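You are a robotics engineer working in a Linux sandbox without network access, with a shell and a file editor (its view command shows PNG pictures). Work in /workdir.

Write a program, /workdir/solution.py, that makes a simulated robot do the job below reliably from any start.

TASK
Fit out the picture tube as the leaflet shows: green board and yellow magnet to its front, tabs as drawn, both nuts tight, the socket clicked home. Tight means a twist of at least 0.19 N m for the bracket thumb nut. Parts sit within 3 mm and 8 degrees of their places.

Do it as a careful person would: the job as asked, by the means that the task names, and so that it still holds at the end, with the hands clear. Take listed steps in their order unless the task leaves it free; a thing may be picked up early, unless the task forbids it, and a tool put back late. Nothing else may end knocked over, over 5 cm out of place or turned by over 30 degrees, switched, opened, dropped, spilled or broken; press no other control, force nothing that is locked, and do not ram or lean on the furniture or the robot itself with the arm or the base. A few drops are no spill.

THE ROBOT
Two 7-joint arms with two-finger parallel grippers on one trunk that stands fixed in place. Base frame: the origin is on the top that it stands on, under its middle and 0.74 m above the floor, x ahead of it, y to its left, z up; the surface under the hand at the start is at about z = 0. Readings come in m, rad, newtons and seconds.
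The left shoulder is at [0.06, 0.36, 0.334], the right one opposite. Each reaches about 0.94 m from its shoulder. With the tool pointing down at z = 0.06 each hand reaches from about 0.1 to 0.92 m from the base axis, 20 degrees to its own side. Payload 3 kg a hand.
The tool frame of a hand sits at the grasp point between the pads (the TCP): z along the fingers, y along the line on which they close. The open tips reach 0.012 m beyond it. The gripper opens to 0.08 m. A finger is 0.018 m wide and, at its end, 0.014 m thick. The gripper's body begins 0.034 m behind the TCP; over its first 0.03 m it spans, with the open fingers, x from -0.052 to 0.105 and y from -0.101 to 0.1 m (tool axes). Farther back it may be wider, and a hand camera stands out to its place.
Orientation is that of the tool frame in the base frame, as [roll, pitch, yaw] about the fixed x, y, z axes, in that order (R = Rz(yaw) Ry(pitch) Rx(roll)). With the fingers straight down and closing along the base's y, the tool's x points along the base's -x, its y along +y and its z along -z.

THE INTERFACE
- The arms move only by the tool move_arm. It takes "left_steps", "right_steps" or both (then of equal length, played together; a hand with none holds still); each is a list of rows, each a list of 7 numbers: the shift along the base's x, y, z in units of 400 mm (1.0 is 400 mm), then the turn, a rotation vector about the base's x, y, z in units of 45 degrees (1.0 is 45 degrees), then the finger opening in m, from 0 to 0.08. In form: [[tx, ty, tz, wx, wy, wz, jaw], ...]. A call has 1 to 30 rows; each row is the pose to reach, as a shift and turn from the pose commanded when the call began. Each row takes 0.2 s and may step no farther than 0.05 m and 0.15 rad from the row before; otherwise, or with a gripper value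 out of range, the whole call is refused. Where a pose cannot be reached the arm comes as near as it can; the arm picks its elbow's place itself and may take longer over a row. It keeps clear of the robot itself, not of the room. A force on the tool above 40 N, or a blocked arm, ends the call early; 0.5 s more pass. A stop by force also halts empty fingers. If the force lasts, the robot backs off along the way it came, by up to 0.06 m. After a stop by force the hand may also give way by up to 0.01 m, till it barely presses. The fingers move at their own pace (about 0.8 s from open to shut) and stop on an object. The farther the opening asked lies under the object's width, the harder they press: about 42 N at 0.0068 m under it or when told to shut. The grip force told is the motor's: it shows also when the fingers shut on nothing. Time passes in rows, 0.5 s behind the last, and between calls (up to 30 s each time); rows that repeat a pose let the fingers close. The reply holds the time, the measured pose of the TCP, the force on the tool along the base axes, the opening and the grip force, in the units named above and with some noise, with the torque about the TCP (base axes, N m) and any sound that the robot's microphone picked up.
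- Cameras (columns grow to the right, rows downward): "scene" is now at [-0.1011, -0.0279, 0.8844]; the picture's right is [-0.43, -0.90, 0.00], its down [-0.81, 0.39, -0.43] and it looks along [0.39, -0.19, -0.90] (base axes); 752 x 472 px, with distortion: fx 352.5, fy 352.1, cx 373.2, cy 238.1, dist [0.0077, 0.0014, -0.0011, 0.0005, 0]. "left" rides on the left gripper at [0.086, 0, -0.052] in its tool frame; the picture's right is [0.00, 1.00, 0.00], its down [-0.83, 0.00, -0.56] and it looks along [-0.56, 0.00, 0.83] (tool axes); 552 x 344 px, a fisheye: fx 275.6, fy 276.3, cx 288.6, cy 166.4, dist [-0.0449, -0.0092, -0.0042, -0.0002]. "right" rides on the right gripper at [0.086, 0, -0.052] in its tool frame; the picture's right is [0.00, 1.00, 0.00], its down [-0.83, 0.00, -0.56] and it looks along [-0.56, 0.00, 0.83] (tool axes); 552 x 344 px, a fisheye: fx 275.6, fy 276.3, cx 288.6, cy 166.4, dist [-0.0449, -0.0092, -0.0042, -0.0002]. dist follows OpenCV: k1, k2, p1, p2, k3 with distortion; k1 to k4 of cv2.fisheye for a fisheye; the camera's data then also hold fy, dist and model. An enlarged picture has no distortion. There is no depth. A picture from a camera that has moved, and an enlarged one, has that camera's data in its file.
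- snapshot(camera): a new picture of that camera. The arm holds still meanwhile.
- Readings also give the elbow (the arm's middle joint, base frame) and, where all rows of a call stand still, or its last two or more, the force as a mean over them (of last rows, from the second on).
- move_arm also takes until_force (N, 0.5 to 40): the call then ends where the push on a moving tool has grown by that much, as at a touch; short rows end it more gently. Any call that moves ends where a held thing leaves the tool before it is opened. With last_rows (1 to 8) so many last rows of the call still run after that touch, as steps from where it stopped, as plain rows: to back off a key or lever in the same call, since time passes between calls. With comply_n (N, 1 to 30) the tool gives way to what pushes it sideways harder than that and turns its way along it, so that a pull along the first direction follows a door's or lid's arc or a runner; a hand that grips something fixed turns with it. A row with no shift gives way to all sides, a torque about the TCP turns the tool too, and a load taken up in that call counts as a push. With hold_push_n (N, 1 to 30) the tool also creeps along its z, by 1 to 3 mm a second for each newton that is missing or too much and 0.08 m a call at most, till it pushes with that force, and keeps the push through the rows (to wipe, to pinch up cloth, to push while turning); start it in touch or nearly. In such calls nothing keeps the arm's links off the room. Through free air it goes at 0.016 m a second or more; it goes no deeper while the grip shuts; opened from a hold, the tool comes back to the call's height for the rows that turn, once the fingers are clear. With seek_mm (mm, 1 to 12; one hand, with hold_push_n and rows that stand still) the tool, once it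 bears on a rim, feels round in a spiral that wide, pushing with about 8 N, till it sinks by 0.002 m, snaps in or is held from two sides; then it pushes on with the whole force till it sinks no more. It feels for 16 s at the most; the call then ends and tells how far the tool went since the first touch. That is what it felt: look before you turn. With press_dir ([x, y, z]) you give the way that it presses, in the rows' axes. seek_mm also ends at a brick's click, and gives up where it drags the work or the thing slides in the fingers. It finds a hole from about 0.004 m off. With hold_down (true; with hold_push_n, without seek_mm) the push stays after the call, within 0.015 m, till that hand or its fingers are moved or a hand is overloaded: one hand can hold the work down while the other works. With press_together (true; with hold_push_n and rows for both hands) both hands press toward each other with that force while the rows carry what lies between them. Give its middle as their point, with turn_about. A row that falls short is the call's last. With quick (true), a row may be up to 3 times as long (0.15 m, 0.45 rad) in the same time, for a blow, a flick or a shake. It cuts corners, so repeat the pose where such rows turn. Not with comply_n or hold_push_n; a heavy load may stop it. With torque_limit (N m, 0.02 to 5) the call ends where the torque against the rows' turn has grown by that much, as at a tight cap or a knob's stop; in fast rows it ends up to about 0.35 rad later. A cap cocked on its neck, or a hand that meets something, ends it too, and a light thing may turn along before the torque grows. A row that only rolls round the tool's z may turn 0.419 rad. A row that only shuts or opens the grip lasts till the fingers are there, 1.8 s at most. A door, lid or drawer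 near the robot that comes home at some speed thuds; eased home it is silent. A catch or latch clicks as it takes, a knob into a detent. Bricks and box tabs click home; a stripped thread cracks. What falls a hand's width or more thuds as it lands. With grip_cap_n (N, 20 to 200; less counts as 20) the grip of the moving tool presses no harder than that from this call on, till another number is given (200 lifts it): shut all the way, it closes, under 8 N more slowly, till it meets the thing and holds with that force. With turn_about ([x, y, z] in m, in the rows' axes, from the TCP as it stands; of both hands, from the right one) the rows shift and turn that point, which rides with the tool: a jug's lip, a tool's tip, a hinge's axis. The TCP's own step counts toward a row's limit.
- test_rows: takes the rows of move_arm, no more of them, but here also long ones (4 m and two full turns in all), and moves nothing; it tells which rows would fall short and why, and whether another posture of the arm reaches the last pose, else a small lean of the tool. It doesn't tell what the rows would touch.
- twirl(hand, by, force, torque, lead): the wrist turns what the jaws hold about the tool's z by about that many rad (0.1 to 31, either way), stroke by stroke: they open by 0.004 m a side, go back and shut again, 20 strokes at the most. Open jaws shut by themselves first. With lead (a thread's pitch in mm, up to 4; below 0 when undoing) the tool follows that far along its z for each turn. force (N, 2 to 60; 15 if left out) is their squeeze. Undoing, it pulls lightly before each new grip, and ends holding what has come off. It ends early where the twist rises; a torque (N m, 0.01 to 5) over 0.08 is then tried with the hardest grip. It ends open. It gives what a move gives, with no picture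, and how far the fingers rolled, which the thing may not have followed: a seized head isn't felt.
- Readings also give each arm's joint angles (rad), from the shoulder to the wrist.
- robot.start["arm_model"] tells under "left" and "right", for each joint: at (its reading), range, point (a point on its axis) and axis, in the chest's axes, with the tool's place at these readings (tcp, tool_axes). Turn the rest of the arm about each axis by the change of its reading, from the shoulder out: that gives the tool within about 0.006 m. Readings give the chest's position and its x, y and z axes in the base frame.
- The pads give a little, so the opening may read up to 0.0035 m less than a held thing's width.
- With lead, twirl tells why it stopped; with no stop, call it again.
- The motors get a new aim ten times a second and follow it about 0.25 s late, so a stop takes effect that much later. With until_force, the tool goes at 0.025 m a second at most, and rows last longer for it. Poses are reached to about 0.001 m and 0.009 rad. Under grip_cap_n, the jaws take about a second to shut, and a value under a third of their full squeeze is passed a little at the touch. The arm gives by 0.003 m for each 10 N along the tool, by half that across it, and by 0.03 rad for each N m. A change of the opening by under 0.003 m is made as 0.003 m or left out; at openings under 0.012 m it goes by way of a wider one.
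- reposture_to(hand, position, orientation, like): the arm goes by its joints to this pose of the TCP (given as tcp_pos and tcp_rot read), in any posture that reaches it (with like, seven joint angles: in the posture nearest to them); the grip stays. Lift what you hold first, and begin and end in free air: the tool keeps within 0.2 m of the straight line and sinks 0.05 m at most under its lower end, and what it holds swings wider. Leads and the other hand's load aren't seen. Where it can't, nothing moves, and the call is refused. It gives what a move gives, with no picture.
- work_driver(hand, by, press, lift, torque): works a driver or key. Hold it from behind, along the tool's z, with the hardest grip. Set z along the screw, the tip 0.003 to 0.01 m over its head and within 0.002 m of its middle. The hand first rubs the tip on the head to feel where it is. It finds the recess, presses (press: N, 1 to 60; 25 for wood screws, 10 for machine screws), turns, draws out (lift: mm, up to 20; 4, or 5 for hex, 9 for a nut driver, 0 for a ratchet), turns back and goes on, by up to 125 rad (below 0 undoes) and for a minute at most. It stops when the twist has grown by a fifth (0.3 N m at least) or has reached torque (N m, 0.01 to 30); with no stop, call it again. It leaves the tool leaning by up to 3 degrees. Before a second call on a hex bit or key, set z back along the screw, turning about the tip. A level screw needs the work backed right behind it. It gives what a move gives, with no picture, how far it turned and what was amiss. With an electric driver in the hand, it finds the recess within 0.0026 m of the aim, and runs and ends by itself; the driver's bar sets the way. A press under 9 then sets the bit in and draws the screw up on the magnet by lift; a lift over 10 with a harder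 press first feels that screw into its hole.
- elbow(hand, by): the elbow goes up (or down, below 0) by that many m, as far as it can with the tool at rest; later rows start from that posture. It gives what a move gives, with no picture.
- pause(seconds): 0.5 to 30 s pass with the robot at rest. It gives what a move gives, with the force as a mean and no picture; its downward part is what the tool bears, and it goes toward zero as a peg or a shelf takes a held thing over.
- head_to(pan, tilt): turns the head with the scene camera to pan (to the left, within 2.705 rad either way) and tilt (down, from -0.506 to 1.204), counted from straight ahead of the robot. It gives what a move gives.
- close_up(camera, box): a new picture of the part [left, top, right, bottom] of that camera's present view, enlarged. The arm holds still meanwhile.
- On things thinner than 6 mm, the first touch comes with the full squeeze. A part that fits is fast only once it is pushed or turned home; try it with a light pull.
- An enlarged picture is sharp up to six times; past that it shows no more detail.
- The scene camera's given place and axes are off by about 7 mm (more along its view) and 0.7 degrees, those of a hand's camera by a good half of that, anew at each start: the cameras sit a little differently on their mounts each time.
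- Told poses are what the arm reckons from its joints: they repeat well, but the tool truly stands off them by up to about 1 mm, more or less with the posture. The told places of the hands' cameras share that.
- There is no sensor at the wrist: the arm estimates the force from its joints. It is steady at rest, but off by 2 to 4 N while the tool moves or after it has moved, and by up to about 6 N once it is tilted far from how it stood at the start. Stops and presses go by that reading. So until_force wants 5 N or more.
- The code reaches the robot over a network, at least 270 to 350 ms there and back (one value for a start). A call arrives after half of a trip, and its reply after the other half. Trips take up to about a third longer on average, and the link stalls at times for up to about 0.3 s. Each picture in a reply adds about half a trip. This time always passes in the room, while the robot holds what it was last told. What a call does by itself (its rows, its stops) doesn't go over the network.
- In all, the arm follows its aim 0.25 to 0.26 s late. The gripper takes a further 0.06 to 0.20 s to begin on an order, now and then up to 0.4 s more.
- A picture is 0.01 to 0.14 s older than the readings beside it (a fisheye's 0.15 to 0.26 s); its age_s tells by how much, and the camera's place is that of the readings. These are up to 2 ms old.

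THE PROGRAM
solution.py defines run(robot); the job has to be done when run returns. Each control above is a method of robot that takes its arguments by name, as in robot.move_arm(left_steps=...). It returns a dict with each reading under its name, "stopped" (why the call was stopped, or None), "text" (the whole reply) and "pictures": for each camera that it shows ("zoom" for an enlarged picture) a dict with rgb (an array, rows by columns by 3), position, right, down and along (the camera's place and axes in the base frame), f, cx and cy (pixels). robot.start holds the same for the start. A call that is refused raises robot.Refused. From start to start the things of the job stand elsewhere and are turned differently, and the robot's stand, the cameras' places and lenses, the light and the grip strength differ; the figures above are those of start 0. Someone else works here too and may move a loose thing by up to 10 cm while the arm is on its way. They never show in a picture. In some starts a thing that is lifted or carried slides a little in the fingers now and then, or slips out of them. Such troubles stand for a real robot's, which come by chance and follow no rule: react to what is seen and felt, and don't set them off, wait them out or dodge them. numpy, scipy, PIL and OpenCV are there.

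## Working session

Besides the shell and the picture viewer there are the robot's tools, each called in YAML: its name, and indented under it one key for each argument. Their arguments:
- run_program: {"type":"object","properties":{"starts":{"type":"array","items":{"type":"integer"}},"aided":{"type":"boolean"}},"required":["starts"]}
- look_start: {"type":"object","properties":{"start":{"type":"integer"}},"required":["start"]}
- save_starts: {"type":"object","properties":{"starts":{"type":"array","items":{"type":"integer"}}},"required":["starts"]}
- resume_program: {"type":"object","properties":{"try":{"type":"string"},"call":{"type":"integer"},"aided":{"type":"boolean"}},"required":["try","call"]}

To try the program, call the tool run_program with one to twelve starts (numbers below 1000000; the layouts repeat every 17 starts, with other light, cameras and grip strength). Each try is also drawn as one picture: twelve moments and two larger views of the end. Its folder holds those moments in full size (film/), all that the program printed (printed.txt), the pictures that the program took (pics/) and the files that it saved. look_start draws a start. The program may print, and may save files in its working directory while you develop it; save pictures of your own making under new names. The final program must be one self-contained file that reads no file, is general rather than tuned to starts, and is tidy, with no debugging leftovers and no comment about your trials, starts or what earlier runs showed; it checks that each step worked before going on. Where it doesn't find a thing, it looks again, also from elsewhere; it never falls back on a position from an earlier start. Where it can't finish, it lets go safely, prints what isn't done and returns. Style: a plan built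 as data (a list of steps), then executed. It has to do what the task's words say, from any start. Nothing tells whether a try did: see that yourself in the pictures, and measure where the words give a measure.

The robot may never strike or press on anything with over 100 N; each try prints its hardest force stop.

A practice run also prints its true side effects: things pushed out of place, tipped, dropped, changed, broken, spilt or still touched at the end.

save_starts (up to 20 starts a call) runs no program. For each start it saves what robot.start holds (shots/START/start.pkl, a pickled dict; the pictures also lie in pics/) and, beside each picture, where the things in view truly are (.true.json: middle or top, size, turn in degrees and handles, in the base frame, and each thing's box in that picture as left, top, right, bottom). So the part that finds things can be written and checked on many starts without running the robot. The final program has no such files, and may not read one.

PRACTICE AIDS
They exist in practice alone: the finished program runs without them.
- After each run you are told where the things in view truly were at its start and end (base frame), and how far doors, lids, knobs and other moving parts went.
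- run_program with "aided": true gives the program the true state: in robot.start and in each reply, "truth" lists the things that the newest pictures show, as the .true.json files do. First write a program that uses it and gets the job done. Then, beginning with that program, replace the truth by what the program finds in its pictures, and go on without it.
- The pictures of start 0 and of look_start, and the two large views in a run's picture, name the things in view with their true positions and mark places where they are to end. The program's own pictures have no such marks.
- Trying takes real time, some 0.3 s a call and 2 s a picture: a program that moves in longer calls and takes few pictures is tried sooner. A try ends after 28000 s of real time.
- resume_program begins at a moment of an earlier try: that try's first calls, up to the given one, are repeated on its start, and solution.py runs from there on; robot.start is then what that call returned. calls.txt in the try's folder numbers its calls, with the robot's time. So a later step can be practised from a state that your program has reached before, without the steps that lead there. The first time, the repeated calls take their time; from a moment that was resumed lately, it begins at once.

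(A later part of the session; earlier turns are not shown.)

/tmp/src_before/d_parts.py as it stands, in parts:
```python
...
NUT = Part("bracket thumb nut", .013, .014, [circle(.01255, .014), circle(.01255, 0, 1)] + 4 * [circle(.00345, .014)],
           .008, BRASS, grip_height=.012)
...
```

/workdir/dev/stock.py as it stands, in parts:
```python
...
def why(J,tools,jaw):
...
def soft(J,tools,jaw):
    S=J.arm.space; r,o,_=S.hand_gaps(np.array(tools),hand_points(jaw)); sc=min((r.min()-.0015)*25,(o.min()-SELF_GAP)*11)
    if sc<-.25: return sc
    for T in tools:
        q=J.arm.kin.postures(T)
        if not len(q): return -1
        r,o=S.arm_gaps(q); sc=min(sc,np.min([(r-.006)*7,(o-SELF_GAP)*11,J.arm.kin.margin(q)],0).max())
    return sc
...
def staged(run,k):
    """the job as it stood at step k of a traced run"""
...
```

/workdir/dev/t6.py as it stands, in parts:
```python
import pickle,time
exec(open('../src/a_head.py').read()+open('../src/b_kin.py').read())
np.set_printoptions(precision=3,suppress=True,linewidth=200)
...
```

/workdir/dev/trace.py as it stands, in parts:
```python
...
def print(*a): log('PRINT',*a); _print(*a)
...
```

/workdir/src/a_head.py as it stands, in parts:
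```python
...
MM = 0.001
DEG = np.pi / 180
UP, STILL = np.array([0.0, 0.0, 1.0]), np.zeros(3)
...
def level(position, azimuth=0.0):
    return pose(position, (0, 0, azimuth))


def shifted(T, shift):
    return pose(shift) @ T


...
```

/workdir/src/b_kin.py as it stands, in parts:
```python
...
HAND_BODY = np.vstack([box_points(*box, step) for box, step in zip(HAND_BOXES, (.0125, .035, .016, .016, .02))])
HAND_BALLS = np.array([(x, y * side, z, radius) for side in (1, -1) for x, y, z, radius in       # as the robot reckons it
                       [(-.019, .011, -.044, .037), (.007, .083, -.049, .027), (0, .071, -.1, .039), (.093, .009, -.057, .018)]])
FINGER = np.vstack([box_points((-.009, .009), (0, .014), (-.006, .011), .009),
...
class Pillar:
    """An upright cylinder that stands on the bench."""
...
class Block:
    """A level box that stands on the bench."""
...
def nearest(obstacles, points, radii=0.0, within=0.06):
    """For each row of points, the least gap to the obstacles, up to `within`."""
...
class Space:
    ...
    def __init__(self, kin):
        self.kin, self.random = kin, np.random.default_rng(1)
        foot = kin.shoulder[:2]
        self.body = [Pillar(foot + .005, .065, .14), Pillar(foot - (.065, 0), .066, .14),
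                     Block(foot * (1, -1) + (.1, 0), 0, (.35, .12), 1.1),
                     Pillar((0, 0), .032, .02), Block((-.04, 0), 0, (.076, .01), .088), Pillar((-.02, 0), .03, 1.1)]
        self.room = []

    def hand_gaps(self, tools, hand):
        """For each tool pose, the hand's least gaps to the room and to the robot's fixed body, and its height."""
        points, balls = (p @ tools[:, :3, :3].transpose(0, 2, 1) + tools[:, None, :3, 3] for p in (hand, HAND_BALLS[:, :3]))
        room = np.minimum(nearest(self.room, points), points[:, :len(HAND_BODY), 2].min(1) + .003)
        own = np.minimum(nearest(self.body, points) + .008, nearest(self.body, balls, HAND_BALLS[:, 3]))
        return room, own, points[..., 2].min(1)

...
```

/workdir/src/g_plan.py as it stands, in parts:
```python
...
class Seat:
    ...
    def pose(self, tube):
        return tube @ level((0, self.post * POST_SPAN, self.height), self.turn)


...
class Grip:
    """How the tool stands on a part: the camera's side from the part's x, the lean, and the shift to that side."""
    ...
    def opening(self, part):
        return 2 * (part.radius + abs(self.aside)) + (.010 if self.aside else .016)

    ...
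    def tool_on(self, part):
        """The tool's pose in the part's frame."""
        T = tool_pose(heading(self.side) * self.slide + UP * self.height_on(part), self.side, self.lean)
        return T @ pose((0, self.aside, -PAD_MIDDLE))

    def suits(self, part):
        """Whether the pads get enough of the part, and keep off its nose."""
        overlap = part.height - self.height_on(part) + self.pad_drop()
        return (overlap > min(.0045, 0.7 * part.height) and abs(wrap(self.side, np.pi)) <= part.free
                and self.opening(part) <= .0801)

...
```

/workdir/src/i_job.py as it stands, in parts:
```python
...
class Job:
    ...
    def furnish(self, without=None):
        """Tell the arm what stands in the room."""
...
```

```bash
cd /workdir; cat dev/stock.py dev/trace.py dev/log.py dev/mkres.py dev/lg.sh; cat dev/w1.py dev/p5.py
```

```text
exec(open('/workdir/dev/vis.py').read())
def rundir(n,pat='03[12]'): return glob.glob('/workdir/runs/%s_start%d'%(pat,n))[0]
def stocked(n):
    run=rundir(n); J=Job(Fake(n%17)); S=load(sorted(glob.glob(run+'/stock*.pkl'))[-1]); J.tube=S['tube']; J.eye.mount=S['mount']
    J.things=[Thing(PARTS[k],T) for k,T in S['things']]; J.rests=[Block(c,a,REST_HALF,REST_TOP) for c,a in S['rests']]
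    R=J.relief=Relief.__new__(Relief); R.heights=S['heights']; R.field=None
    xs,ys,R.zs=(np.arange(a,b,R.STEP) for a,b in zip(R.LOW,R.HIGH)); R.floor=np.stack(np.meshgrid(xs,ys,[0],indexing='ij'),-1)[:,:,0]
    R.centre,R.radius,R.top=(R.LOW+R.HIGH)[:2]/2,1,R.CEILING+.02
    J.truth=S['truth']; J.run=run
    return J
def pic(run,m,mount=None):
    f=glob.glob(run+'/pics/%03d_*.json'%m['n']); f=[g for g in f if 'true' not in g][0]; d=json.load(open(f)); d['rgb']=np.array(Image.open(f[:-4]+'png').convert('RGB'))
    return View(d,m['mount'] if mount is None else mount)
def mapim(J,k=4):
    R=J.relief; im=cv2.applyColorMap(np.uint8(np.clip(R.heights/0.29*255,0,255)),cv2.COLORMAP_TURBO)[...,::-1]*(R.heights[...,None]>0)
    J.furnish()
    for o in J.arm.space.room[2:]+J.arm.space.body[:3]+J.arm.space.body[4:]: im[o.distance(R.floor-UP)<0]=200
    return cv2.resize(im[::-1,::-1][:,40:-20].copy(),None,fx=k,fy=k,interpolation=cv2.INTER_NEAREST)
def why(J,tools,jaw):
    S=J.arm.space; hand=hand_points(jaw); full=S.room; out=[]; S.room=[]; base=S.hand_gaps(np.array(tools),hand)[0].min()
    for o in full:
        S.room=[o]; g=S.hand_gaps(np.array(tools),hand)[0].min()
        if g<0.008 and g<base-1e-6: out.append('%s@%s %.1f'%(type(o).__name__,np.round(o.centre,2),g*1000))
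    S.room=full; own=S.hand_gaps(np.array(tools),hand)[1].min()
    arm=[]
    for T in tools:
        q=J.arm.kin.postures(T)
        if not len(q): arm.append('unreach'); continue
        r,o=S.arm_gaps(q); m=J.arm.kin.margin(q); sc=np.min([(r-.006)*7,(o-SELF_GAP)*11,m],0); k=sc.argmax(); arm.append('r%.0f o%.0f m%.2f'%(r[k]*1000,o[k]*1000,m[k]))
    return 'own %.0f | %s | %s'%(own*1000,'; '.join(out),'; '.join(arm))
def soft(J,tools,jaw):
    S=J.arm.space; r,o,_=S.hand_gaps(np.array(tools),hand_points(jaw)); sc=min((r.min()-.0015)*25,(o.min()-SELF_GAP)*11)
    if sc<-.25: return sc
    for T in tools:
        q=J.arm.kin.postures(T)
        if not len(q): return -1
        r,o=S.arm_gaps(q); sc=min(sc,np.min([(r-.006)*7,(o-SELF_GAP)*11,J.arm.kin.margin(q)],0).max())
    return sc
def upto(n,name,near):
    J=stocked(n); th=min([t for t in J.things if name in t.part.name],key=lambda t:np.linalg.norm(t.T[:2,3]-near))
    k=[s.part for s in SEATS].index(th.part)+(th.part is NUT); J.fitted=SEATS[:k]; J.things=[t for t in J.things if t.part not in [s.part for s in J.fitted]]; J.furnish(without=th)
    return J,th
def metas(run):
    M=load(run+'/meta.pkl'); F=sorted([f for f in glob.glob(run+'/pics/*.png') if not os.path.basename(f).startswith('000_')],key=lambda f:int(os.path.basename(f).split('_')[0]))
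    assert len(F)==len(M),(len(F),len(M))
    for m,f in zip(M,F): m['n']=int(os.path.basename(f).split('_')[0]); m['file']=f
    return M
def staged(run,k):
    """the job as it stood at step k of a traced run"""
    run='/workdir/runs/'+run; J=Job(Fake(int(run.split('start')[1])%17)); S=load(run+'/state_%d.pkl'%k); J.tube=S['tube']; J.eye.mount=S['mount']; J.bench=S['bench']; J.fitted=SEATS[:S['fitted']]
    J.things=[Thing(PARTS[k],T) for k,T in S['things']]; J.rests=[Block(c,a,REST_HALF,REST_TOP) for c,a in S['rests']]
    R=J.relief=Relief.__new__(Relief); R.heights=S['heights'].astype(float); R.field=None
    xs,ys,R.zs=(np.arange(a,b,R.STEP) for a,b in zip(R.LOW,R.HIGH)); R.floor=np.stack(np.meshgrid(xs,ys,[0],indexing='ij'),-1)[:,:,0]
    R.centre,R.radius,R.top=(R.LOW+R.HIGH)[:2]/2,1,R.CEILING+.02; J.truth=S['truth']; J.run=run; J.furnish()
    return J

# ---------------------------------------------------------------- development trace
import sys, traceback, functools
META=[]; JOB=[]
def _tr(name,near=None):
    L=JOB[0].robot; c=[t for k,t in L.truth.items() if t['name']==name]
    if near is not None: c.sort(key=lambda t:np.linalg.norm(np.subtract(t['centre'],near)))
    return c[0] if c else None
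def _fmt(T): return '(%.1f %.1f %.1f) az %.1f tilt %.1f'%(*(T[:3,3]*1000),azimuth_of(T[:3,0])/DEG,np.arccos(min(1,T[2,2]))/DEG)
def _short(a):
    if isinstance(a,Seat): return a.part.name+str(a.post or '')
    if isinstance(a,Thing): return a.part.name+_fmt(a.T)
    if isinstance(a,Choice): return 'score %.3f side %.0f lean %.0f slide %.3f'%(a.score,a.grip.side/DEG,a.grip.lean/DEG,a.grip.slide)
    if isinstance(a,np.ndarray): return _fmt(a) if a.shape==(4,4) else str(a)
    return str(a)[:60]
def _wrap(name):
    f=getattr(Job,name)
    def g(s,*a,**k):
        log(name,*map(_short,a)); t=time.process_time()
        r=f(s,*a,**k)
        if name in('gauge_tube','calibrate','locate_tube'):
            tr=_tr('picture tube'); log('  -> tube',_fmt(s.tube),'truth',tr and (tr['centre'],tr['yaw']))
        if name=='gauge_hold':
            T=s.arm.T@np.linalg.inv(s.tool); tr=_tr(s.held.name,T[:3,3]); log('  -> held',_fmt(T),'truth',tr and (tr['centre'],tr['yaw'],tr['tilt']))
        if name=='sight':
            tr=_tr(a[0].part.name,a[0].pose(s.tube)[:3,3]); log('  -> seen',r is not None and _fmt(r),'truth',tr and (tr['centre'],tr['yaw'],tr['tilt']))
        if name=='take_stock':
            for th in s.things:
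                tr=_tr(th.part.name,th.T[:3,3]); log('  ->',_short(th),'truth',tr and (tr['centre'],tr['yaw']))
            pickle.dump(dict(things=[(t.part.name,t.T) for t in s.things],rests=[(r.centre,np.arctan2(r.sin,r.cos)) for r in s.rests],heights=s.relief.heights,tube=s.tube,mount=s.eye.mount,truth=s.robot.truth),open('stock%d.pkl'%s.rounds,'wb'))
        if name in('take_stock','fetch','locate_tube'): log('  cpu %.0f s'%(time.process_time()-t))
        return r
    setattr(Job,name,g)
for _n in [n for n,f in vars(Job).items() if callable(f) and n not in('__init__','viewpoints','furnish','underside','check_hold','holds','take_nut') and not isinstance(f,staticmethod)]: _wrap(_n)
PLAN=[(n,getattr(Job,f.__name__),*a) for n,f,*a in PLAN]
_fit=fit_edges
def fit_edges(*a,**k):
    r=_fit(*a,**k); who=sys._getframe(1).f_code.co_name
    if who not in('sightings','find_tube'): log('     fit',who,'share %.2f'%r[1],_fmt(r[0]))
    return r
_sight=sightings
def sightings(view,bench,part,centre,reach,keep=4):
    r=_sight(view,bench,part,centre,reach,keep)
    if reach<.1: log('     sightings',part.name,['%.2f %s'%(s,_fmt(T)) for s,T in r[:2]])
    return r
for _n in('whole','cut'):
    def _mk(f):
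        def g(s,*a):
            v=f(s,*a); J=JOB[0]; fr=sys._getframe(1)
            while fr.f_code.co_name in('zoom','g','<listcomp>'): fr=fr.f_back
            META.append(dict(n=J.robot.n+1,who=fr.f_code.co_name,T=J.arm.T,tool=J.tool,held=J.held and J.held.name,tube=J.tube,mount=s.mount,bench=J.bench,width=J.arm.width,fitted=len(J.fitted),truth=dict(J.robot.truth)))
            return v
        return g
    setattr(Eye,_n,_mk(getattr(Eye,_n)))
_print=print
def print(*a): log('PRINT',*a); _print(*a)
_init=Job.__init__
def _new(s,robot): JOB.append(s); _init(s,robot)
Job.__init__=_new
_attempt=attempt
def attempt(job,name,*a):
    k=[i for i,s in enumerate(PLAN) if s[0]==name and tuple(s[1:])==a]
    if k and job.relief:
        pickle.dump(dict(things=[(t.part.name,t.T) for t in job.things or []],rests=[(r.centre,np.arctan2(r.sin,r.cos)) for r in job.rests],heights=job.relief.heights.astype(np.float16),tube=job.tube,mount=job.eye.mount,bench=job.bench,fitted=len(job.fitted),jaw=job.arm.jaw,call=job.robot.n,truth=job.robot.truth),open('state_%d.pkl'%k[0],'wb'))
        log('STEP',k[0],name,'call',job.robot.n)
    return _attempt(job,name,*a)
_run=run
def run(robot):
    try: _run(Logged(robot))
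    except Exception: _print(traceback.format_exc()[-900:]); log(traceback.format_exc())
    pickle.dump(META,open('meta.pkl','wb'))

# ---------------------------------------------------------------- development log
import pickle, time
np.set_printoptions(precision=4, suppress=True, linewidth=220)
import builtins
LOG=open('log.txt','w')
def log(*a,**k): builtins.print(*a,file=LOG,flush=True)
class Logged:
    def __init__(s, robot):
        s.r=robot; s.start=robot.start; s.Refused=robot.Refused; s.n=0; s.truth={}; s.tag=''; s.shots=[]; s.learn(robot.start)
    def learn(s,o):
        for t in o.get('truth') or []:
            k=t['name']
            if k=='bracket thumb nut':
                old=[q for q in s.truth if q.startswith(k)]
                near=[q for q in old if np.linalg.norm(np.subtract(s.truth[q]['centre'],t['centre']))<0.02]
                k=near[0] if near else k+str(len(old))
            s.truth[k]=t
    def __getattr__(s,name):
        f=getattr(s.r,name)
        def call(**kw):
            t=time.time()
            try: o=f(**kw)
            except s.Refused as e:
                log('   REFUSED',name,str(e)[:200],np.round(kw.get('like',[]),2).tolist()); raise
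            s.n+=1; s.learn(o)
            extra=[l for l in o['text'].split('\n') if not l.startswith(('left','right_','chest','head','time','right joints allow')) and 'of its own' not in l]
            if name in('snapshot','close_up'): log('   #%d %s %s'%(s.n,name,s.tag),flush=True)
            elif 'right_tcp_pos' in o:
                log('   #%d %s t=%.0f (%.1f) p=%s w=%.4f g=%.0f F=%s Tz=%s'%(s.n,name[:6],o['time_s'],time.time()-t,o['right_tcp_pos'],o['right_width'],o['right_gripper_force'],o['right_contact_force'],o['right_ft_torque'][2]),*(['q=%s'%np.round(o['right_joint angles'],2).tolist()] if name=='reposture_to' else []),(o['stopped'] or '')[:110],*[e[:110] for e in extra if e!=o['stopped'] and 'stops so far' not in e],flush=True)
            return o
        return call
# mkres.py run step [last step] -> dev/res.py
import sys,pickle,base64,zlib,os,glob
run,k=sys.argv[1],int(sys.argv[2]); last=int(sys.argv[3]) if len(sys.argv)>3 else 99
f='/workdir/runs/%s/state_%d.pkl'%(run,k)
if os.path.exists(f): S=pickle.load(open(f,'rb'))
else:
    S=pickle.load(open('/workdir/runs/%s/stock1.pkl'%run,'rb')); M=pickle.load(open('/workdir/runs/%s/meta.pkl'%run,'rb')); n=k-4 if k<9 else 5 if k<11 else k-6
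    m=[m for m in M if m['fitted']==n][0]; S.update(tube=m['tube'],bench=m['bench'],fitted=n,jaw=.04,call='?')
    done=['rubber cushion ring','deflection yoke','yoke bracket','bracket thumb nut','bracket thumb nut','red centring ring','blue centring ring','focus magnet','ion trap'][:n]
    S['things']=[t for t in S['things'] if t[0] not in done]
S.pop('truth',None); print('call',S['call'])
open('/workdir/dev/res.py','w').write('''
import base64,zlib
_S=pickle.loads(zlib.decompress(base64.b64decode(%r)))
_P={p.name:p for p in (CUSHION,YOKE,BRACKET,NUT,RED,BLUE,MAGNET,TRAP,SOCKET)}
_new2=Job.__init__
def _res(J,robot):
    st=robot.start=dict(robot.start); st['arm_model']=_AM; st['pictures']={'right':robot.snapshot(camera='right')['pictures']['right']}; robot.n=0
    _new2(J,robot); S=_S; J.tube=S['tube']; J.eye.mount=S['mount']; J.bench=S['bench']; J.fitted=SEATS[:S['fitted']]; J.arm.jaw=S['jaw']; J.rounds=1
    J.things=[Thing(_P[k],T) for k,T in S['things']]; J.rests=[Block(c,a,REST_HALF,REST_TOP) for c,a in S['rests']]
    R=J.relief=Relief.__new__(Relief); R.heights=S['heights'].astype(float); R.field=None
    xs,ys,R.zs=(np.arange(a,b,R.STEP) for a,b in zip(R.LOW,R.HIGH)); R.floor=np.stack(np.meshgrid(xs,ys,[0],indexing='ij'),-1)[:,:,0]
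    R.centre,R.radius,R.top=(R.LOW+R.HIGH)[:2]/2,1,R.CEILING+.02
Job.__init__=_res
_AM=%r
_att=attempt
def attempt(job,name,*a):
    k=[i for i,s in enumerate(PLAN) if s[0]==name and tuple(s[1:])==a]
    return True if k and not %d<=k[0]<=%d else _att(job,name,*a)
'''%(base64.b64encode(zlib.compress(pickle.dumps(S))).decode(),pickle.load(open('/workdir/shots/1/start.pkl','rb'))['arm_model'],k,last))
#!/bin/bash
# lg.sh run from-pattern lines
grep -v "repost\|snapshot\|close_up" runs/$1/log.txt | sed 's/ q=\[.*\]//; s/move_a //' | cut -c1-${4:-170} | grep -m1 -A$3 -- "$2"
exec(open('/workdir/dev/stock.py').read())
def fm(c): return '%.3f'%c.score+(' s%.0f l%.0f sl%.0f a%.0f'%(c.grip.side/DEG,c.grip.lean/DEG,c.grip.slide/MM,c.grip.aside/MM) if c.grip else '')
for n in map(int,sys.argv[1:]):
    J=stocked(n); t0=time.time(); k=0
    for seat in SEATS:
        part=seat.part; t=time.time()
        direct,detour,thing=max([(*J.ways(seat,th),th) for th in J.things if th.part is part],key=lambda w:max(w[0].score,.3*w[1].score))
        k+=direct.score<=.6*detour.score
        if max(direct.score,detour.score)<.06 or (part is BRACKET and detour.score): print('%d %-10s %s direct %s detour %s %.0fs'%(n,part.name[-10:],thing.T[:2,3],fm(direct),fm(detour),time.time()-t))
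        J.things.remove(thing); J.fitted.append(seat)
    print(n,'detours',k,'%.0fs'%(time.time()-t0),'asked',Fake.asked,end='; ')
exec(open('/workdir/dev/common.py').read())
from scipy.optimize import least_squares
rows=[p for p in load('/workdir/dev/probe_rows.pkl') if p['sc']>.08]
foot=np.array([.06,-.36]); Ts=np.array([p['T'] for p in rows]); sat=np.array([(p['hi']-p['r0']>.0075)*1-(p['lo']-p['r0']<-.0235)*1 for p in rows])
H0=np.array([(-26,10,-48,41),(0,79,-48,41),(0,78,-96,42),(97,10,-58,23)],float)
B0=np.array([6,6,55, -70,6,60, -62,0,45,70, 4])
x0=np.r_[H0.ravel(),B0]; hand=hand_points(.08)
def gaps(x):
    H=x[:H0.size].reshape(-1,4)*MM; b=x[H0.size:]*MM; H=np.vstack([H,H*(1,-1,1,1)])
    body=[Pillar(foot+b[:2],b[2],.14),Pillar(foot+b[3:5],b[5],.14),Block(foot+b[6:8],0,b[8:10],.02)]
    tr=lambda p:p@Ts[:,:3,:3].transpose(0,2,1)+Ts[:,None,:3,3]
    return np.minimum(nearest(body,tr(H[:,:3]),H[:,3],.1),nearest(body,tr(hand),0,.1)-b[10])*1000-22
def res(x):
    g=gaps(x); g=np.where(sat>0,np.minimum(g,0),np.where(sat<0,np.maximum(g,0),g)); return np.r_[g,(x-x0)*.05]
r=least_squares(res,x0,loss='soft_l1',f_scale=1.5)
g=res(r.x)[:len(rows)]; print(r.cost,np.percentile(g,[1,5,25,50,75,95,99]).round(1))
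print(r.x[:16].reshape(-1,4).round(),r.x[16:].round())
for p,e in sorted(zip(rows,g),key=lambda a:-abs(a[1]))[:12]: print('%.0f'%e,p['box'],p['body'],'az %.0f z %.0f'%(azimuth_of(p['rel'])/DEG,p['rel'][2]*1000),(p['pt']*1000).round().astype(int),'side %.0f lean %.0f sc %.2f'%(p['side'],p['lean'],p['sc']))
```

```bash
cd /workdir; python3 - <<'E'
import re
p='src/b_kin.py'; s=open(p).read()
s=s.replace("""HAND_BALLS = np.array([(x, y * side, z, radius) for side in (1, -1) for x, y, z, radius in       # as the robot reckons it
                       [(-.019, .011, -.044, .037), (.007, .083, -.049, .027), (0, .071, -.1, .039), (.093, .009, -.057, .018)]])""",
"""HAND_BALLS = np.array([(x, y * side, z, radius) for side in (1, -1) for x, y, z, radius in   # as the robot reckons it
                       [(-15, 10, -45, 47), (2, 78, -49, 39), (0, 78, -101, 40), (94, 10, -58, 23)]]) * MM""")
s=s.replace("""[Pillar(foot + .005, .065, .14), Pillar(foot - (.065, 0), .066, .14),
""","""[Pillar(foot + .005, .058, .14), Pillar(foot + (-.064, .006), .062, .14),
                     Block(foot + (-.062, .004), 0, (.045, .066), .02),
""")
s=s.replace("nearest(self.body, points) + .008,","nearest(self.body, points) + .001,")
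open(p,'w').write(s)
p='src/g_plan.py'; s=open(p).read()
s=s.replace("        return 2 * (part.radius + abs(self.aside)) + (.010 if self.aside else .016)","        return 2 * (part.radius + abs(self.aside)) + (.010 if self.aside else .016)")
s=s.replace("self.opening(part) <= .0801)","self.opening(part) <= .08)")
open(p,'w').write(s)
E
cat dev/common.py dev/vis.py; dev/mk.sh; OMP_NUM_THREADS=1 python3 dev/p5.py | head -8
```

```text
import pickle,time,json,sys,os,glob
exec(''.join(open(f).read() for f in sorted(glob.glob('/workdir/src/[a-y]_*.py'))))
np.set_printoptions(precision=3,suppress=True,linewidth=200)
PARTS={p.name:p for p in (CUSHION,YOKE,BRACKET,NUT,RED,BLUE,MAGNET,TRAP,SOCKET)}
class Fake:
    class Refused(Exception): pass
    asked=0
    def test_rows(s,**k): Fake.asked+=1; return dict(text='')
    def __init__(s,n): s.start=pickle.load(open(f'/workdir/shots/{n}/start.pkl','rb'))
def part_pose(t):
    p=PARTS[t['name']]; az=(t['yaw']-(0 if p is BRACKET else 90))*DEG
    c=np.array(t['centre'],float); c[2]=t['foot_top_z'][0] if 'foot_top_z' in t else p.lies_at[0]
    if p.nose: c-=heading(az)*(p.nose.reach-max(p.radius,p.foot))/2
    return level(c,az)
def truth(n):
    T={}
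    for c in ['scene','right','left']:
        for t in json.load(open(f'/workdir/shots/{n}/pics/000_{c}.true.json'))['things']: T[(t['name'],tuple(t['centre']))]=t
    return list(T.values())
TY={0:-.4,1:-.25,2:-.45,3:-.4,4:-.25,5:-.35,6:-.4,7:-.35,8:-.35,9:-.35,10:-.4,11:-.35,12:-.35,13:-.45,14:-.35,15:-.45,16:-.35}
def fixed_room(things,ty):
    room=[Block((0.125,ty-0.323),0,(0.135,0.055),0.105),Block((0.15,ty-0.6),0,(0.1,0.2),0.11),Block((0.414,ty-0.565),0,(0.097,0.21),0.265)]
    for t in things:
        if t['name']=='picture tube leaflet': room.append(Block(t['centre'],(t['yaw']+90)*DEG,(0.097,0.21),0.265))
        if t['name']=='bracket rest': room.append(Block(t['centre'],t['yaw']*DEG,(0.022,0.045),0.014))
    return room
def all_truth(n):
    """things of a layout"""
    return truth(n)
def load(f): return pickle.load(open(f,'rb'))
exec(open('/workdir/dev/common.py').read())
from PIL import Image
RUNS=sorted(glob.glob('/workdir/runs/029_start*')+glob.glob('/workdir/runs/030_start*'),key=lambda r:int(r.split('start')[1]))
RUNS=[r for r in RUNS if os.path.exists(r+'/truth.pkl')]
def tile(ims,cols,out='/workdir/pics/a.png'):
    h=max(i.shape[0] for i in ims); w=max(i.shape[1] for i in ims); rows=(len(ims)+cols-1)//cols
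    W=np.zeros((rows*h,cols*w,3),np.uint8)
    for k,i in enumerate(ims):
        i=np.clip(i,0,255)
        if i.ndim==2: i=np.dstack([i]*3)
        W[k//cols*h:k//cols*h+i.shape[0],k%cols*w:k%cols*w+i.shape[1]]=i
    Image.fromarray(W).save(out)
def rectify(v,T,half,n=540,grid=0.005,gamma=1):
    g=plane(np.zeros(3),half,2*half/n)[:n,:n]; im=sample(v.rgb,v.project(apply(T,g)))[::-1].copy()
    im=255*(im/255)**gamma
    if grid:
        o=im.copy(); c=np.ceil(n/2)
        for k in range(-int(half/grid),int(half/grid)+1):
            i=int(round(k*grid*n/2/half+c)); col=(255,255,0) if k==0 else (0,255,255)
            cv2.line(o,(i,0),(i,n),col,1); cv2.line(o,(0,n-1-i),(n,n-1-i),col,1)
        im=0.8*im+0.2*o
    return im
def overlay(v,edges,T,size=420,crop=1.25,text='',gamma=0.8):
    p=apply(T,edges[:,0]); u=v.project(p); s=v.T[:3,3]-p; ok=(s*(edges[:,2]@T[:3,:3].T)).sum(1)>0.1*np.linalg.norm(s,axis=1)
    c=(u.min(0)+u.max(0))/2; h=(u.max(0)-u.min(0)).max()/2*crop; k=size/2/h
    im=cv2.warpAffine(v.rgb,np.array([[k,0,size/2-k*c[0]],[0,k,size/2-k*c[1]]]),(size,size),flags=cv2.INTER_CUBIC)
    im=(255*(np.clip(im,0,255)/255)**gamma).astype(np.uint8)
    for q in ((u[ok]-c)*k+size/2): cv2.circle(im,tuple(np.rint(q*16).astype(int)),12,(0,255,255),-1,cv2.LINE_AA,4)
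    cv2.putText(im,text,(3,14),0,0.45,(255,255,0),1)
    return im
181.96866653701628 [-4.6 -2.3 -0.9  0.   0.9  3.6  4.4]
[[ -15.   10.  -45.   47.]
 [   2.   78.  -49.   39.]
 [   0.   78. -101.   40.]
 [  94.   10.  -58.   23.]] [  5.   5.  58. -64.   6.  62. -62.   4.  45.  66.  -1.]
8 0 0 az -30 z 127 [  32 -102  -34] side 126 lean 43 sc 0.08
-6 0 0 az 42 z 63 [  11 -102  -46] side 90 lean 13 sc 0.24
-5 0 2 az -136 z 119 [-32 102 -34] side -28 lean -10 sc 0.12
```

```bash
cd /workdir; dev/lg.sh 048_start6 "STEP 5" 110 220; cat runs/048_start6/printed.txt
```

```text
STEP 5 fit the deflection yoke call 77
fit deflection yoke
fetch deflection yoke
ways deflection yoke deflection yoke(118.0 -238.5 0.0) az -54.2 tilt 0.0
places_for deflection yoke(118.0 -238.5 0.0) az -54.2 tilt 0.0
free_spots
pick deflection yoke(118.0 -238.5 0.0) az -54.2 tilt 0.0 score 0.098 side 324 lean 53 slide 0.002
   #85 t=182 (0.9) p=[0.2575, -0.4002, 0.2067] w=0.0581 g=0 F=[-0.4, 1.0, -2.8] Tz=0.26 
look_at deflection yoke(118.0 -238.5 0.0) az -54.2 tilt 0.0
     sightings deflection yoke ['0.92 (118.6 -239.1 0.0) az -55.6 tilt 0.0', '0.18 (119.4 -240.3 0.5) az -55.5 tilt 0.0']
   #89 t=189 (0.8) p=[0.1181, -0.238, 0.0727] w=0.0581 g=0 F=[-4.4, 2.4, 0.5] Tz=0.93 
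   #90 t=193 (2.3) p=[0.1195, -0.2388, 0.0286] w=0.0581 g=0 F=[-3.7, 1.9, -0.4] Tz=0.89 
   #91 t=195 (3.1) p=[0.1196, -0.2388, 0.0286] w=0.0456 g=32 F=[-3.7, 2.2, -0.8] Tz=0.95 
   #92 t=196 (1.8) p=[0.1193, -0.2382, 0.0882] w=0.0160 g=0 F=[-3.8, 2.3, -0.3] Tz=0.53 stopped in row 2 (right hand): the held thing left the tool; the commanded pose is now the measured one
PRINT fit the deflection yoke: the deflection yoke isn't in the hand
back_off
release
   #93 t=198 (1.1) p=[0.1194, -0.2382, 0.0881] w=0.0620 g=0 F=[-3.8, 2.2, -0.3] Tz=0.53 
fit deflection yoke
fetch deflection yoke
take_stock
look_round
   #94 t=200 (1.1) p=[0.1194, -0.2382, 0.088] w=0.0800 g=0 F=[-3.9, 2.2, -0.3] Tz=0.53 
map_bench
  -> yoke bracket(306.3 -525.6 14.0) az 177.5 tilt 0.0 truth ([0.306, -0.526, 0.017], -2.0)
  -> bracket thumb nut(186.4 -524.3 0.0) az 0.0 tilt 0.0 truth ([0.186, -0.525, 0.007], -98.0)
  -> bracket thumb nut(170.4 -583.7 0.0) az 0.0 tilt 0.0 truth ([0.169, -0.584, 0.007], 66.0)
  -> deflection yoke(100.4 -231.3 0.0) az -35.2 tilt 0.0 truth ([0.099, -0.232, 0.016], 56.0)
  -> focus magnet(241.6 -236.7 0.0) az 0.0 tilt 0.0 truth ([0.24, -0.237, 0.007], -15.0)
  -> red centring ring(91.0 -477.7 0.0) az 168.8 tilt 0.0 truth ([0.083, -0.477, 0.004], -103.0)
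  -> ion trap(420.7 -267.2 0.0) az -140.6 tilt 0.0 truth ([0.415, -0.271, 0.005], -50.0)
  -> blue centring ring(337.8 -209.2 0.0) az -84.9 tilt 0.0 truth ([0.338, -0.216, 0.004], 5.0)
  -> neck socket(332.2 -622.4 0.0) az 34.3 tilt 0.0 truth ([0.332, -0.622, 0.009], -147.0)
  cpu 63 s
ways deflection yoke deflection yoke(100.4 -231.3 0.0) az -35.2 tilt 0.0
places_for deflection yoke(100.4 -231.3 0.0) az -35.2 tilt 0.0
free_spots
   REFUSED test_rows 0.08000882964379508 is not a number from 0 to 0.08 []
PRINT fit the deflection yoke: 0.08000882964379508 is not a number from 0 to 0.08
back_off
fit deflection yoke
fetch deflection yoke
ways deflection yoke deflection yoke(100.4 -231.3 0.0) az -35.2 tilt 0.0
places_for deflection yoke(100.4 -231.3 0.0) az -35.2 tilt 0.0
free_spots
pick deflection yoke(100.4 -231.3 0.0) az -35.2 tilt 0.0 score 0.041 side 333 lean 40 slide -0.000
   #136 t=288 (1.1) p=[0.2205, -0.8897, 0.3495] w=0.0800 g=0 F=[-0.5, 1.1, 0.2] Tz=0.34 
PRINT fit the deflection yoke: the arm can't get there
back_off
fit deflection yoke
fetch deflection yoke
ways deflection yoke deflection yoke(100.4 -231.3 0.0) az -35.2 tilt 0.0
places_for deflection yoke(100.4 -231.3 0.0) az -35.2 tilt 0.0
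free_spots
pick deflection yoke(100.4 -231.3 0.0) az -35.2 tilt 0.0 score 0.042 side 326 lean 41 slide -0.003
   #142 t=310 (0.9) p=[0.2205, -0.8897, 0.3495] w=0.0800 g=0 F=[-0.6, 1.1, 0.2] Tz=0.35 
PRINT fit the deflection yoke: the arm can't get there
back_off
fit deflection yoke
fetch deflection yoke
ways deflection yoke deflection yoke(100.4 -231.3 0.0) az -35.2 tilt 0.0
places_for deflection yoke(100.4 -231.3 0.0) az -35.2 tilt 0.0
free_spots
pick deflection yoke(100.4 -231.3 0.0) az -35.2 tilt 0.0 score 0.056 side 143 lean -17 slide 0.006
   #148 t=334 (0.9) p=[0.2205, -0.8897, 0.3495] w=0.0800 g=0 F=[-0.6, 1.0, 0.3] Tz=0.35 
look_at deflection yoke(100.4 -231.3 0.0) az -35.2 tilt 0.0
     sightings deflection yoke ['0.77 (99.6 -232.0 -0.1) az 2.3 tilt 0.0', '0.25 (99.4 -228.0 0.9) az -0.2 tilt 0.0']
PRINT fit the deflection yoke: the deflection yoke lies otherwise than it seemed
back_off
PRINT Not done: fit the deflection yoke; fit the yoke bracket; fit the left bracket thumb nut; fit the right bracket thumb nut; tighten the left bracket thumb nut; tighten the right bracket thumb nut; fit the red centrin
fit the deflection yoke: the deflection yoke isn't in the hand
fit the deflection yoke: 0.08000882964379508 is not a number from 0 to 0.08
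fit the deflection yoke: the arm can't get there
fit the deflection yoke: the arm can't get there
fit the deflection yoke: the deflection yoke lies otherwise than it seemed
Not done: fit the deflection yoke; fit the yoke bracket; fit the left bracket thumb nut; fit the right bracket thumb nut; tighten the left bracket thumb nut; tighten the right bracket thumb nut; fit the red centring ring; fit the blue centring ring; fit the focus magnet; fit the ion trap; fit the neck socket; take the hand clear
```

```bash
cd /workdir; grep -A22 "pick deflection yoke(100.4 -231.3 0.0) az -35.2 tilt 0.0 score 0.041" runs/048_start6/log.txt | cut -c1-260; ls runs/048_start6 runs/048_start6/film; cat runs/048_start6/calls.txt | sed -n 85,95p | cut -c1-200
```

```text
pick deflection yoke(100.4 -231.3 0.0) az -35.2 tilt 0.0 score 0.041 side 333 lean 40 slide -0.000
   #136 move_a t=288 (1.1) p=[0.2205, -0.8897, 0.3495] w=0.0800 g=0 F=[-0.5, 1.1, 0.2] Tz=0.34 
PRINT fit the deflection yoke: the arm can't get there
back_off
fit deflection yoke
fetch deflection yoke
ways deflection yoke deflection yoke(100.4 -231.3 0.0) az -35.2 tilt 0.0
places_for deflection yoke(100.4 -231.3 0.0) az -35.2 tilt 0.0
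free_spots
pick deflection yoke(100.4 -231.3 0.0) az -35.2 tilt 0.0 score 0.042 side 326 lean 41 slide -0.003
   #142 move_a t=310 (0.9) p=[0.2205, -0.8897, 0.3495] w=0.0800 g=0 F=[-0.6, 1.1, 0.2] Tz=0.35 
PRINT fit the deflection yoke: the arm can't get there
back_off
fit deflection yoke
fetch deflection yoke
ways deflection yoke deflection yoke(100.4 -231.3 0.0) az -35.2 tilt 0.0
places_for deflection yoke(100.4 -231.3 0.0) az -35.2 tilt 0.0
free_spots
pick deflection yoke(100.4 -231.3 0.0) az -35.2 tilt 0.0 score 0.056 side 143 lean -17 slide 0.006
   #148 move_a t=334 (0.9) p=[0.2205, -0.8897, 0.3495] w=0.0800 g=0 F=[-0.6, 1.0, 0.3] Tz=0.35 
   #149 repost t=337 (2.2) p=[0.551, -0.7204, 0.698] w=0.0800 g=0 F=[-2.7, 0.6, 0.0] Tz=0.46 q=[-1.2, 0.04, 0.77, 1.29, -0.64, 1.42, -0.99] 
   #150 repost t=340 (1.9) p=[0.5813, -0.1695, 0.7495] w=0.0800 g=0 F=[-2.5, 2.6, 0.4] Tz=0.08 q=[-0.61, -0.03, 1.07, 1.14, -0.34, 1.58, -1.05] 
   #151 repost t=343 (2.3) p=[0.6237, -0.1455, 0.4174] w=0.0800 g=0 F=[-3.6, -0.8, 0.4] Tz=0.39 q=[-0.84, 0.09, 1.41, 1.94, -0.86, 1.14, -1.54] 
runs/048_start6:
calls.txt
film
film.png
log.txt
meta.pkl
pics
printed.txt
solution.py
state_2.pkl
state_3.pkl
state_4.pkl
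state_5.pkl
stock1.pkl
stock2.pkl

runs/048_start6/film:
00_0s.png
01_17s.png
02_30s.png
03_48s.png
04_115s.png
05_129s.png
06_152s.png
07_170s.png
08_205s.png
09_246s.png
10_307s.png
11_350s.png
85 182.4 s move_arm
86 183.8 s reposture_to
87 187.5 s reposture_to
88 187.8 s close_up
89 189.1 s move_arm
90 193.0 s move_arm
91 194.9 s move_arm
92 196.5 s move_arm
93 198.3 s move_arm
94 199.8 s move_arm
95 203.1 s reposture_to
```

```bash
cd /workdir; for r in 048_start8 048_start25; do grep -v "snapshot\|close_up" runs/$r/log.txt | grep -A25 "STEP 8" | cut -c1-240; cat runs/$r/printed.txt | cut -c1-150; done
```

```text
STEP 8 fit the right bracket thumb nut call 143
fit bracket thumb nut-1
fetch bracket thumb nut-1
ways bracket thumb nut-1 bracket thumb nut(152.8 -422.3 0.0) az 0.0 tilt 0.0
places_for bracket thumb nut(152.8 -422.3 0.0) az 0.0 tilt 0.0
free_spots
PRINT fit the right bracket thumb nut: the arm can't take the bracket thumb nut
back_off
   #145 move_a t=292 (1.6) p=[0.2579, -0.4161, 0.2146] w=0.0422 g=0 F=[-1.5, -1.7, -1.0] Tz=-0.12 
fit bracket thumb nut-1
fetch bracket thumb nut-1
ways bracket thumb nut-1 bracket thumb nut(152.8 -422.3 0.0) az 0.0 tilt 0.0
places_for bracket thumb nut(152.8 -422.3 0.0) az 0.0 tilt 0.0
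free_spots
PRINT fit the right bracket thumb nut: the arm can't take the bracket thumb nut
back_off
   #146 move_a t=302 (5.7) p=[0.2577, -0.4161, 0.2156] w=0.0422 g=0 F=[-0.6, -1.8, -0.3] Tz=-0.07 
fit bracket thumb nut-1
fetch bracket thumb nut-1
ways bracket thumb nut-1 bracket thumb nut(152.8 -422.3 0.0) az 0.0 tilt 0.0
places_for bracket thumb nut(152.8 -422.3 0.0) az 0.0 tilt 0.0
free_spots
pick bracket thumb nut(152.8 -422.3 0.0) az 0.0 tilt 0.0 score 0.023 side 93 lean 53 slide -0.004
   #149 move_a t=314 (1.0) p=[0.2577, -0.416, 0.2155] w=0.0451 g=0 F=[0.1, -1.5, -0.1] Tz=-0.05 
   #150 repost t=317 (2.2) p=[0.1796, -0.4696, 0.1603] w=0.0451 g=0 F=[-1.1, -0.8, 2.5] Tz=-0.2 q=[-2.07, -0.94, 1.37, 2.87, 0.74, 1.69, -0.38] 
   REFUSED reposture_to it found no way there; nothing moved [-2.35, -1.43, 1.86, 2.89, 1.27, 2.14, -0.69]
fit the right bracket thumb nut: the arm can't take the bracket thumb nut
fit the right bracket thumb nut: the arm can't take the bracket thumb nut
fit the right bracket thumb nut: the arm can't get there
fit the right bracket thumb nut: the arm can't take the bracket thumb nut
fit the right bracket thumb nut: the arm can't take the bracket thumb nut
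Not done: fit the right bracket thumb nut; tighten the left bracket thumb nut; tighten the right bracket thumb nut; fit the red centring ring; fit the
STEP 8 fit the right bracket thumb nut call 155
fit bracket thumb nut-1
fetch bracket thumb nut-1
ways bracket thumb nut-1 bracket thumb nut(152.9 -422.5 0.0) az 0.0 tilt 0.0
places_for bracket thumb nut(152.9 -422.5 0.0) az 0.0 tilt 0.0
free_spots
pick bracket thumb nut(152.9 -422.5 0.0) az 0.0 tilt 0.0 score 0.015 side 92 lean 54 slide -0.002
   #158 move_a t=319 (1.2) p=[0.2575, -0.4164, 0.2072] w=0.0470 g=0 F=[0.6, 1.5, -0.6] Tz=-0.11 
   #159 repost t=322 (2.8) p=[0.2416, -0.4905, 0.1043] w=0.0470 g=0 F=[2.2, 0.1, 1.4] Tz=-0.03 q=[-2.21, -1.28, 1.64, 2.73, 1.16, 1.86, -0.72] 
   REFUSED reposture_to it found no way there; nothing moved [-2.31, -1.57, 1.88, 2.88, 1.31, 2.27, -0.72]
   #160 repost t=324 (1.0) p=[0.1953, -0.4561, 0.0859] w=0.0470 g=0 F=[1.5, -1.3, -0.6] Tz=0.01 q=[-2.28, -1.33, 1.76, 2.81, 1.2, 1.99, -0.69] 
   REFUSED reposture_to it found no way there; nothing moved [-2.31, -1.57, 1.88, 2.88, 1.31, 2.27, -0.72]
   #161 repost t=325 (1.0) p=[0.176, -0.4392, 0.0812] w=0.0470 g=0 F=[1.5, -2.5, 2.0] Tz=-0.11 q=[-2.31, -1.36, 1.81, 2.85, 1.23, 2.05, -0.68] 
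   REFUSED reposture_to it found no way there; nothing moved [-2.31, -1.57, 1.88, 2.88, 1.31, 2.27, -0.72]
   #162 repost t=327 (1.1) p=[0.1831, -0.4622, 0.0814] w=0.0470 g=0 F=[1.9, -0.5, -0.8] Tz=-0.05 q=[-2.42, -1.35, 1.78, 2.84, 1.27, 2.05, -0.69] 
   REFUSED reposture_to it found no way there; nothing moved [-2.31, -1.57, 1.88, 2.88, 1.31, 2.27, -0.72]
   #163 repost t=328 (0.9) p=[0.1708, -0.4429, 0.0789] w=0.0470 g=0 F=[3.4, -2.1, -0.5] Tz=0.1 q=[-2.39, -1.37, 1.82, 2.86, 1.26, 2.08, -0.69] 
   REFUSED reposture_to it found no way there; nothing moved [-2.31, -1.57, 1.88, 2.88, 1.31, 2.27, -0.72]
   REFUSED reposture_to it found no way there; nothing moved [-2.35, -1.47, 1.85, 2.87, 1.28, 2.18, -0.7]
   REFUSED reposture_to it found no way there; nothing moved [-2.31, -1.57, 1.88, 2.88, 1.31, 2.27, -0.72]
   REFUSED reposture_to it found no way there; nothing moved [-2.35, -1.47, 1.85, 2.87, 1.28, 2.18, -0.7]
   REFUSED reposture_to it found no way there; nothing moved [-2.37, -1.42, 1.84, 2.87, 1.27, 2.13, -0.69]
   REFUSED reposture_to it found no way there; nothing moved [-2.31, -1.57, 1.88, 2.88, 1.31, 2.27, -0.72]
   REFUSED reposture_to it found no way there; nothing moved [-2.35, -1.47, 1.85, 2.87, 1.28, 2.18, -0.7]
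   REFUSED reposture_to it found no way there; nothing moved [-2.37, -1.42, 1.84, 2.87, 1.27, 2.13, -0.69]
   REFUSED reposture_to it found no way there; nothing moved [-2.31, -1.57, 1.88, 2.88, 1.31, 2.27, -0.72]
fit the right bracket thumb nut: the arm can't get there
fit the right bracket thumb nut: the arm can't take the bracket thumb nut
fit the right bracket thumb nut: the arm can't get there
fit the right bracket thumb nut: the arm can't take the bracket thumb nut
fit the right bracket thumb nut: the arm can't take the bracket thumb nut
Not done: fit the right bracket thumb nut; tighten the left bracket thumb nut; tighten the right bracket thumb nut; fit the red centring ring; fit the
```

```bash
cd /workdir; cat > dev/w11.py <<'E'
exec(open('/workdir/dev/stock.py').read())
J=staged('048_start8',8); th=[t for t in J.things if t.part is NUT][0]; J.furnish(without=th)
print(J.arm.kin.low,J.arm.kin.high)
rows=[]
for side in range(0,360,10):
  for lean in range(-40,66,5):
    for slide in (-6,0,6):
      for aside in (0,-10,10,-20,20):
        g=Grip(side*DEG,lean*DEG,slide*MM,0,aside*MM)
        if not g.suits(NUT): continue
        T=level(th.T[:3,3])@g.tool_on(NUT)
        s=soft(J,[T],g.opening(NUT))
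        if s>-.03: rows.append((s,side,lean,slide,aside,soft(J,[shifted(T,UP*.06)],g.opening(NUT)),soft(J,[shifted(T,UP*.02)],g.opening(NUT)),soft(J,[T@pose((0,0,-.05))],g.opening(NUT)),why(J,[T],g.opening(NUT))))
rows.sort(key=lambda r:-r[0])
for r in rows[:30]: print('%.3f side %d lean %d sl %d as %d | up60 %.3f up20 %.3f back %.3f %s'%r)
E
OMP_NUM_THREADS=1 python3 dev/w11.py; cat dev/w10.py
```

```text
[-2.862 -1.728 -2.862  0.105 -2.862 -0.576 -3.648] [2.862 1.728 2.862 3.037 2.862 3.124 2.077]
exec(open('/workdir/dev/w9.py').read().split('for c in sys.argv')[0])
for c in sys.argv[1]:
    J,th=setup(c); part=th.part
    for lean in (0,-10,-20,15,30,45,60):
        res=[]
        for s in range(0,360,6):
            for sg in (1,-1):
                for (dx,dy) in [(0,4),(3,3),(4,0),(-3,3),(-4,0)]:
                    ex=(np.sign(dx) if lean==0 else np.sign(lean))*9
                    T=tool_pose(th.T[:3,3]+UP*part.height+heading(s*DEG)*dx*MM,s*DEG,lean*DEG)@pose((ex*MM,sg*(54+dy)*MM,-.012))
                    t=[shifted(T,UP*h) for h in (0,.03)]
                    res.append((soft(J,t,.08),s,sg,dx,dy,t))
        res.sort(key=lambda r:-r[0]); r=res[0]; print(c,lean,'%.3f'%r[0],r[1:5],why(J,r[5],.08),flush=True)
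```

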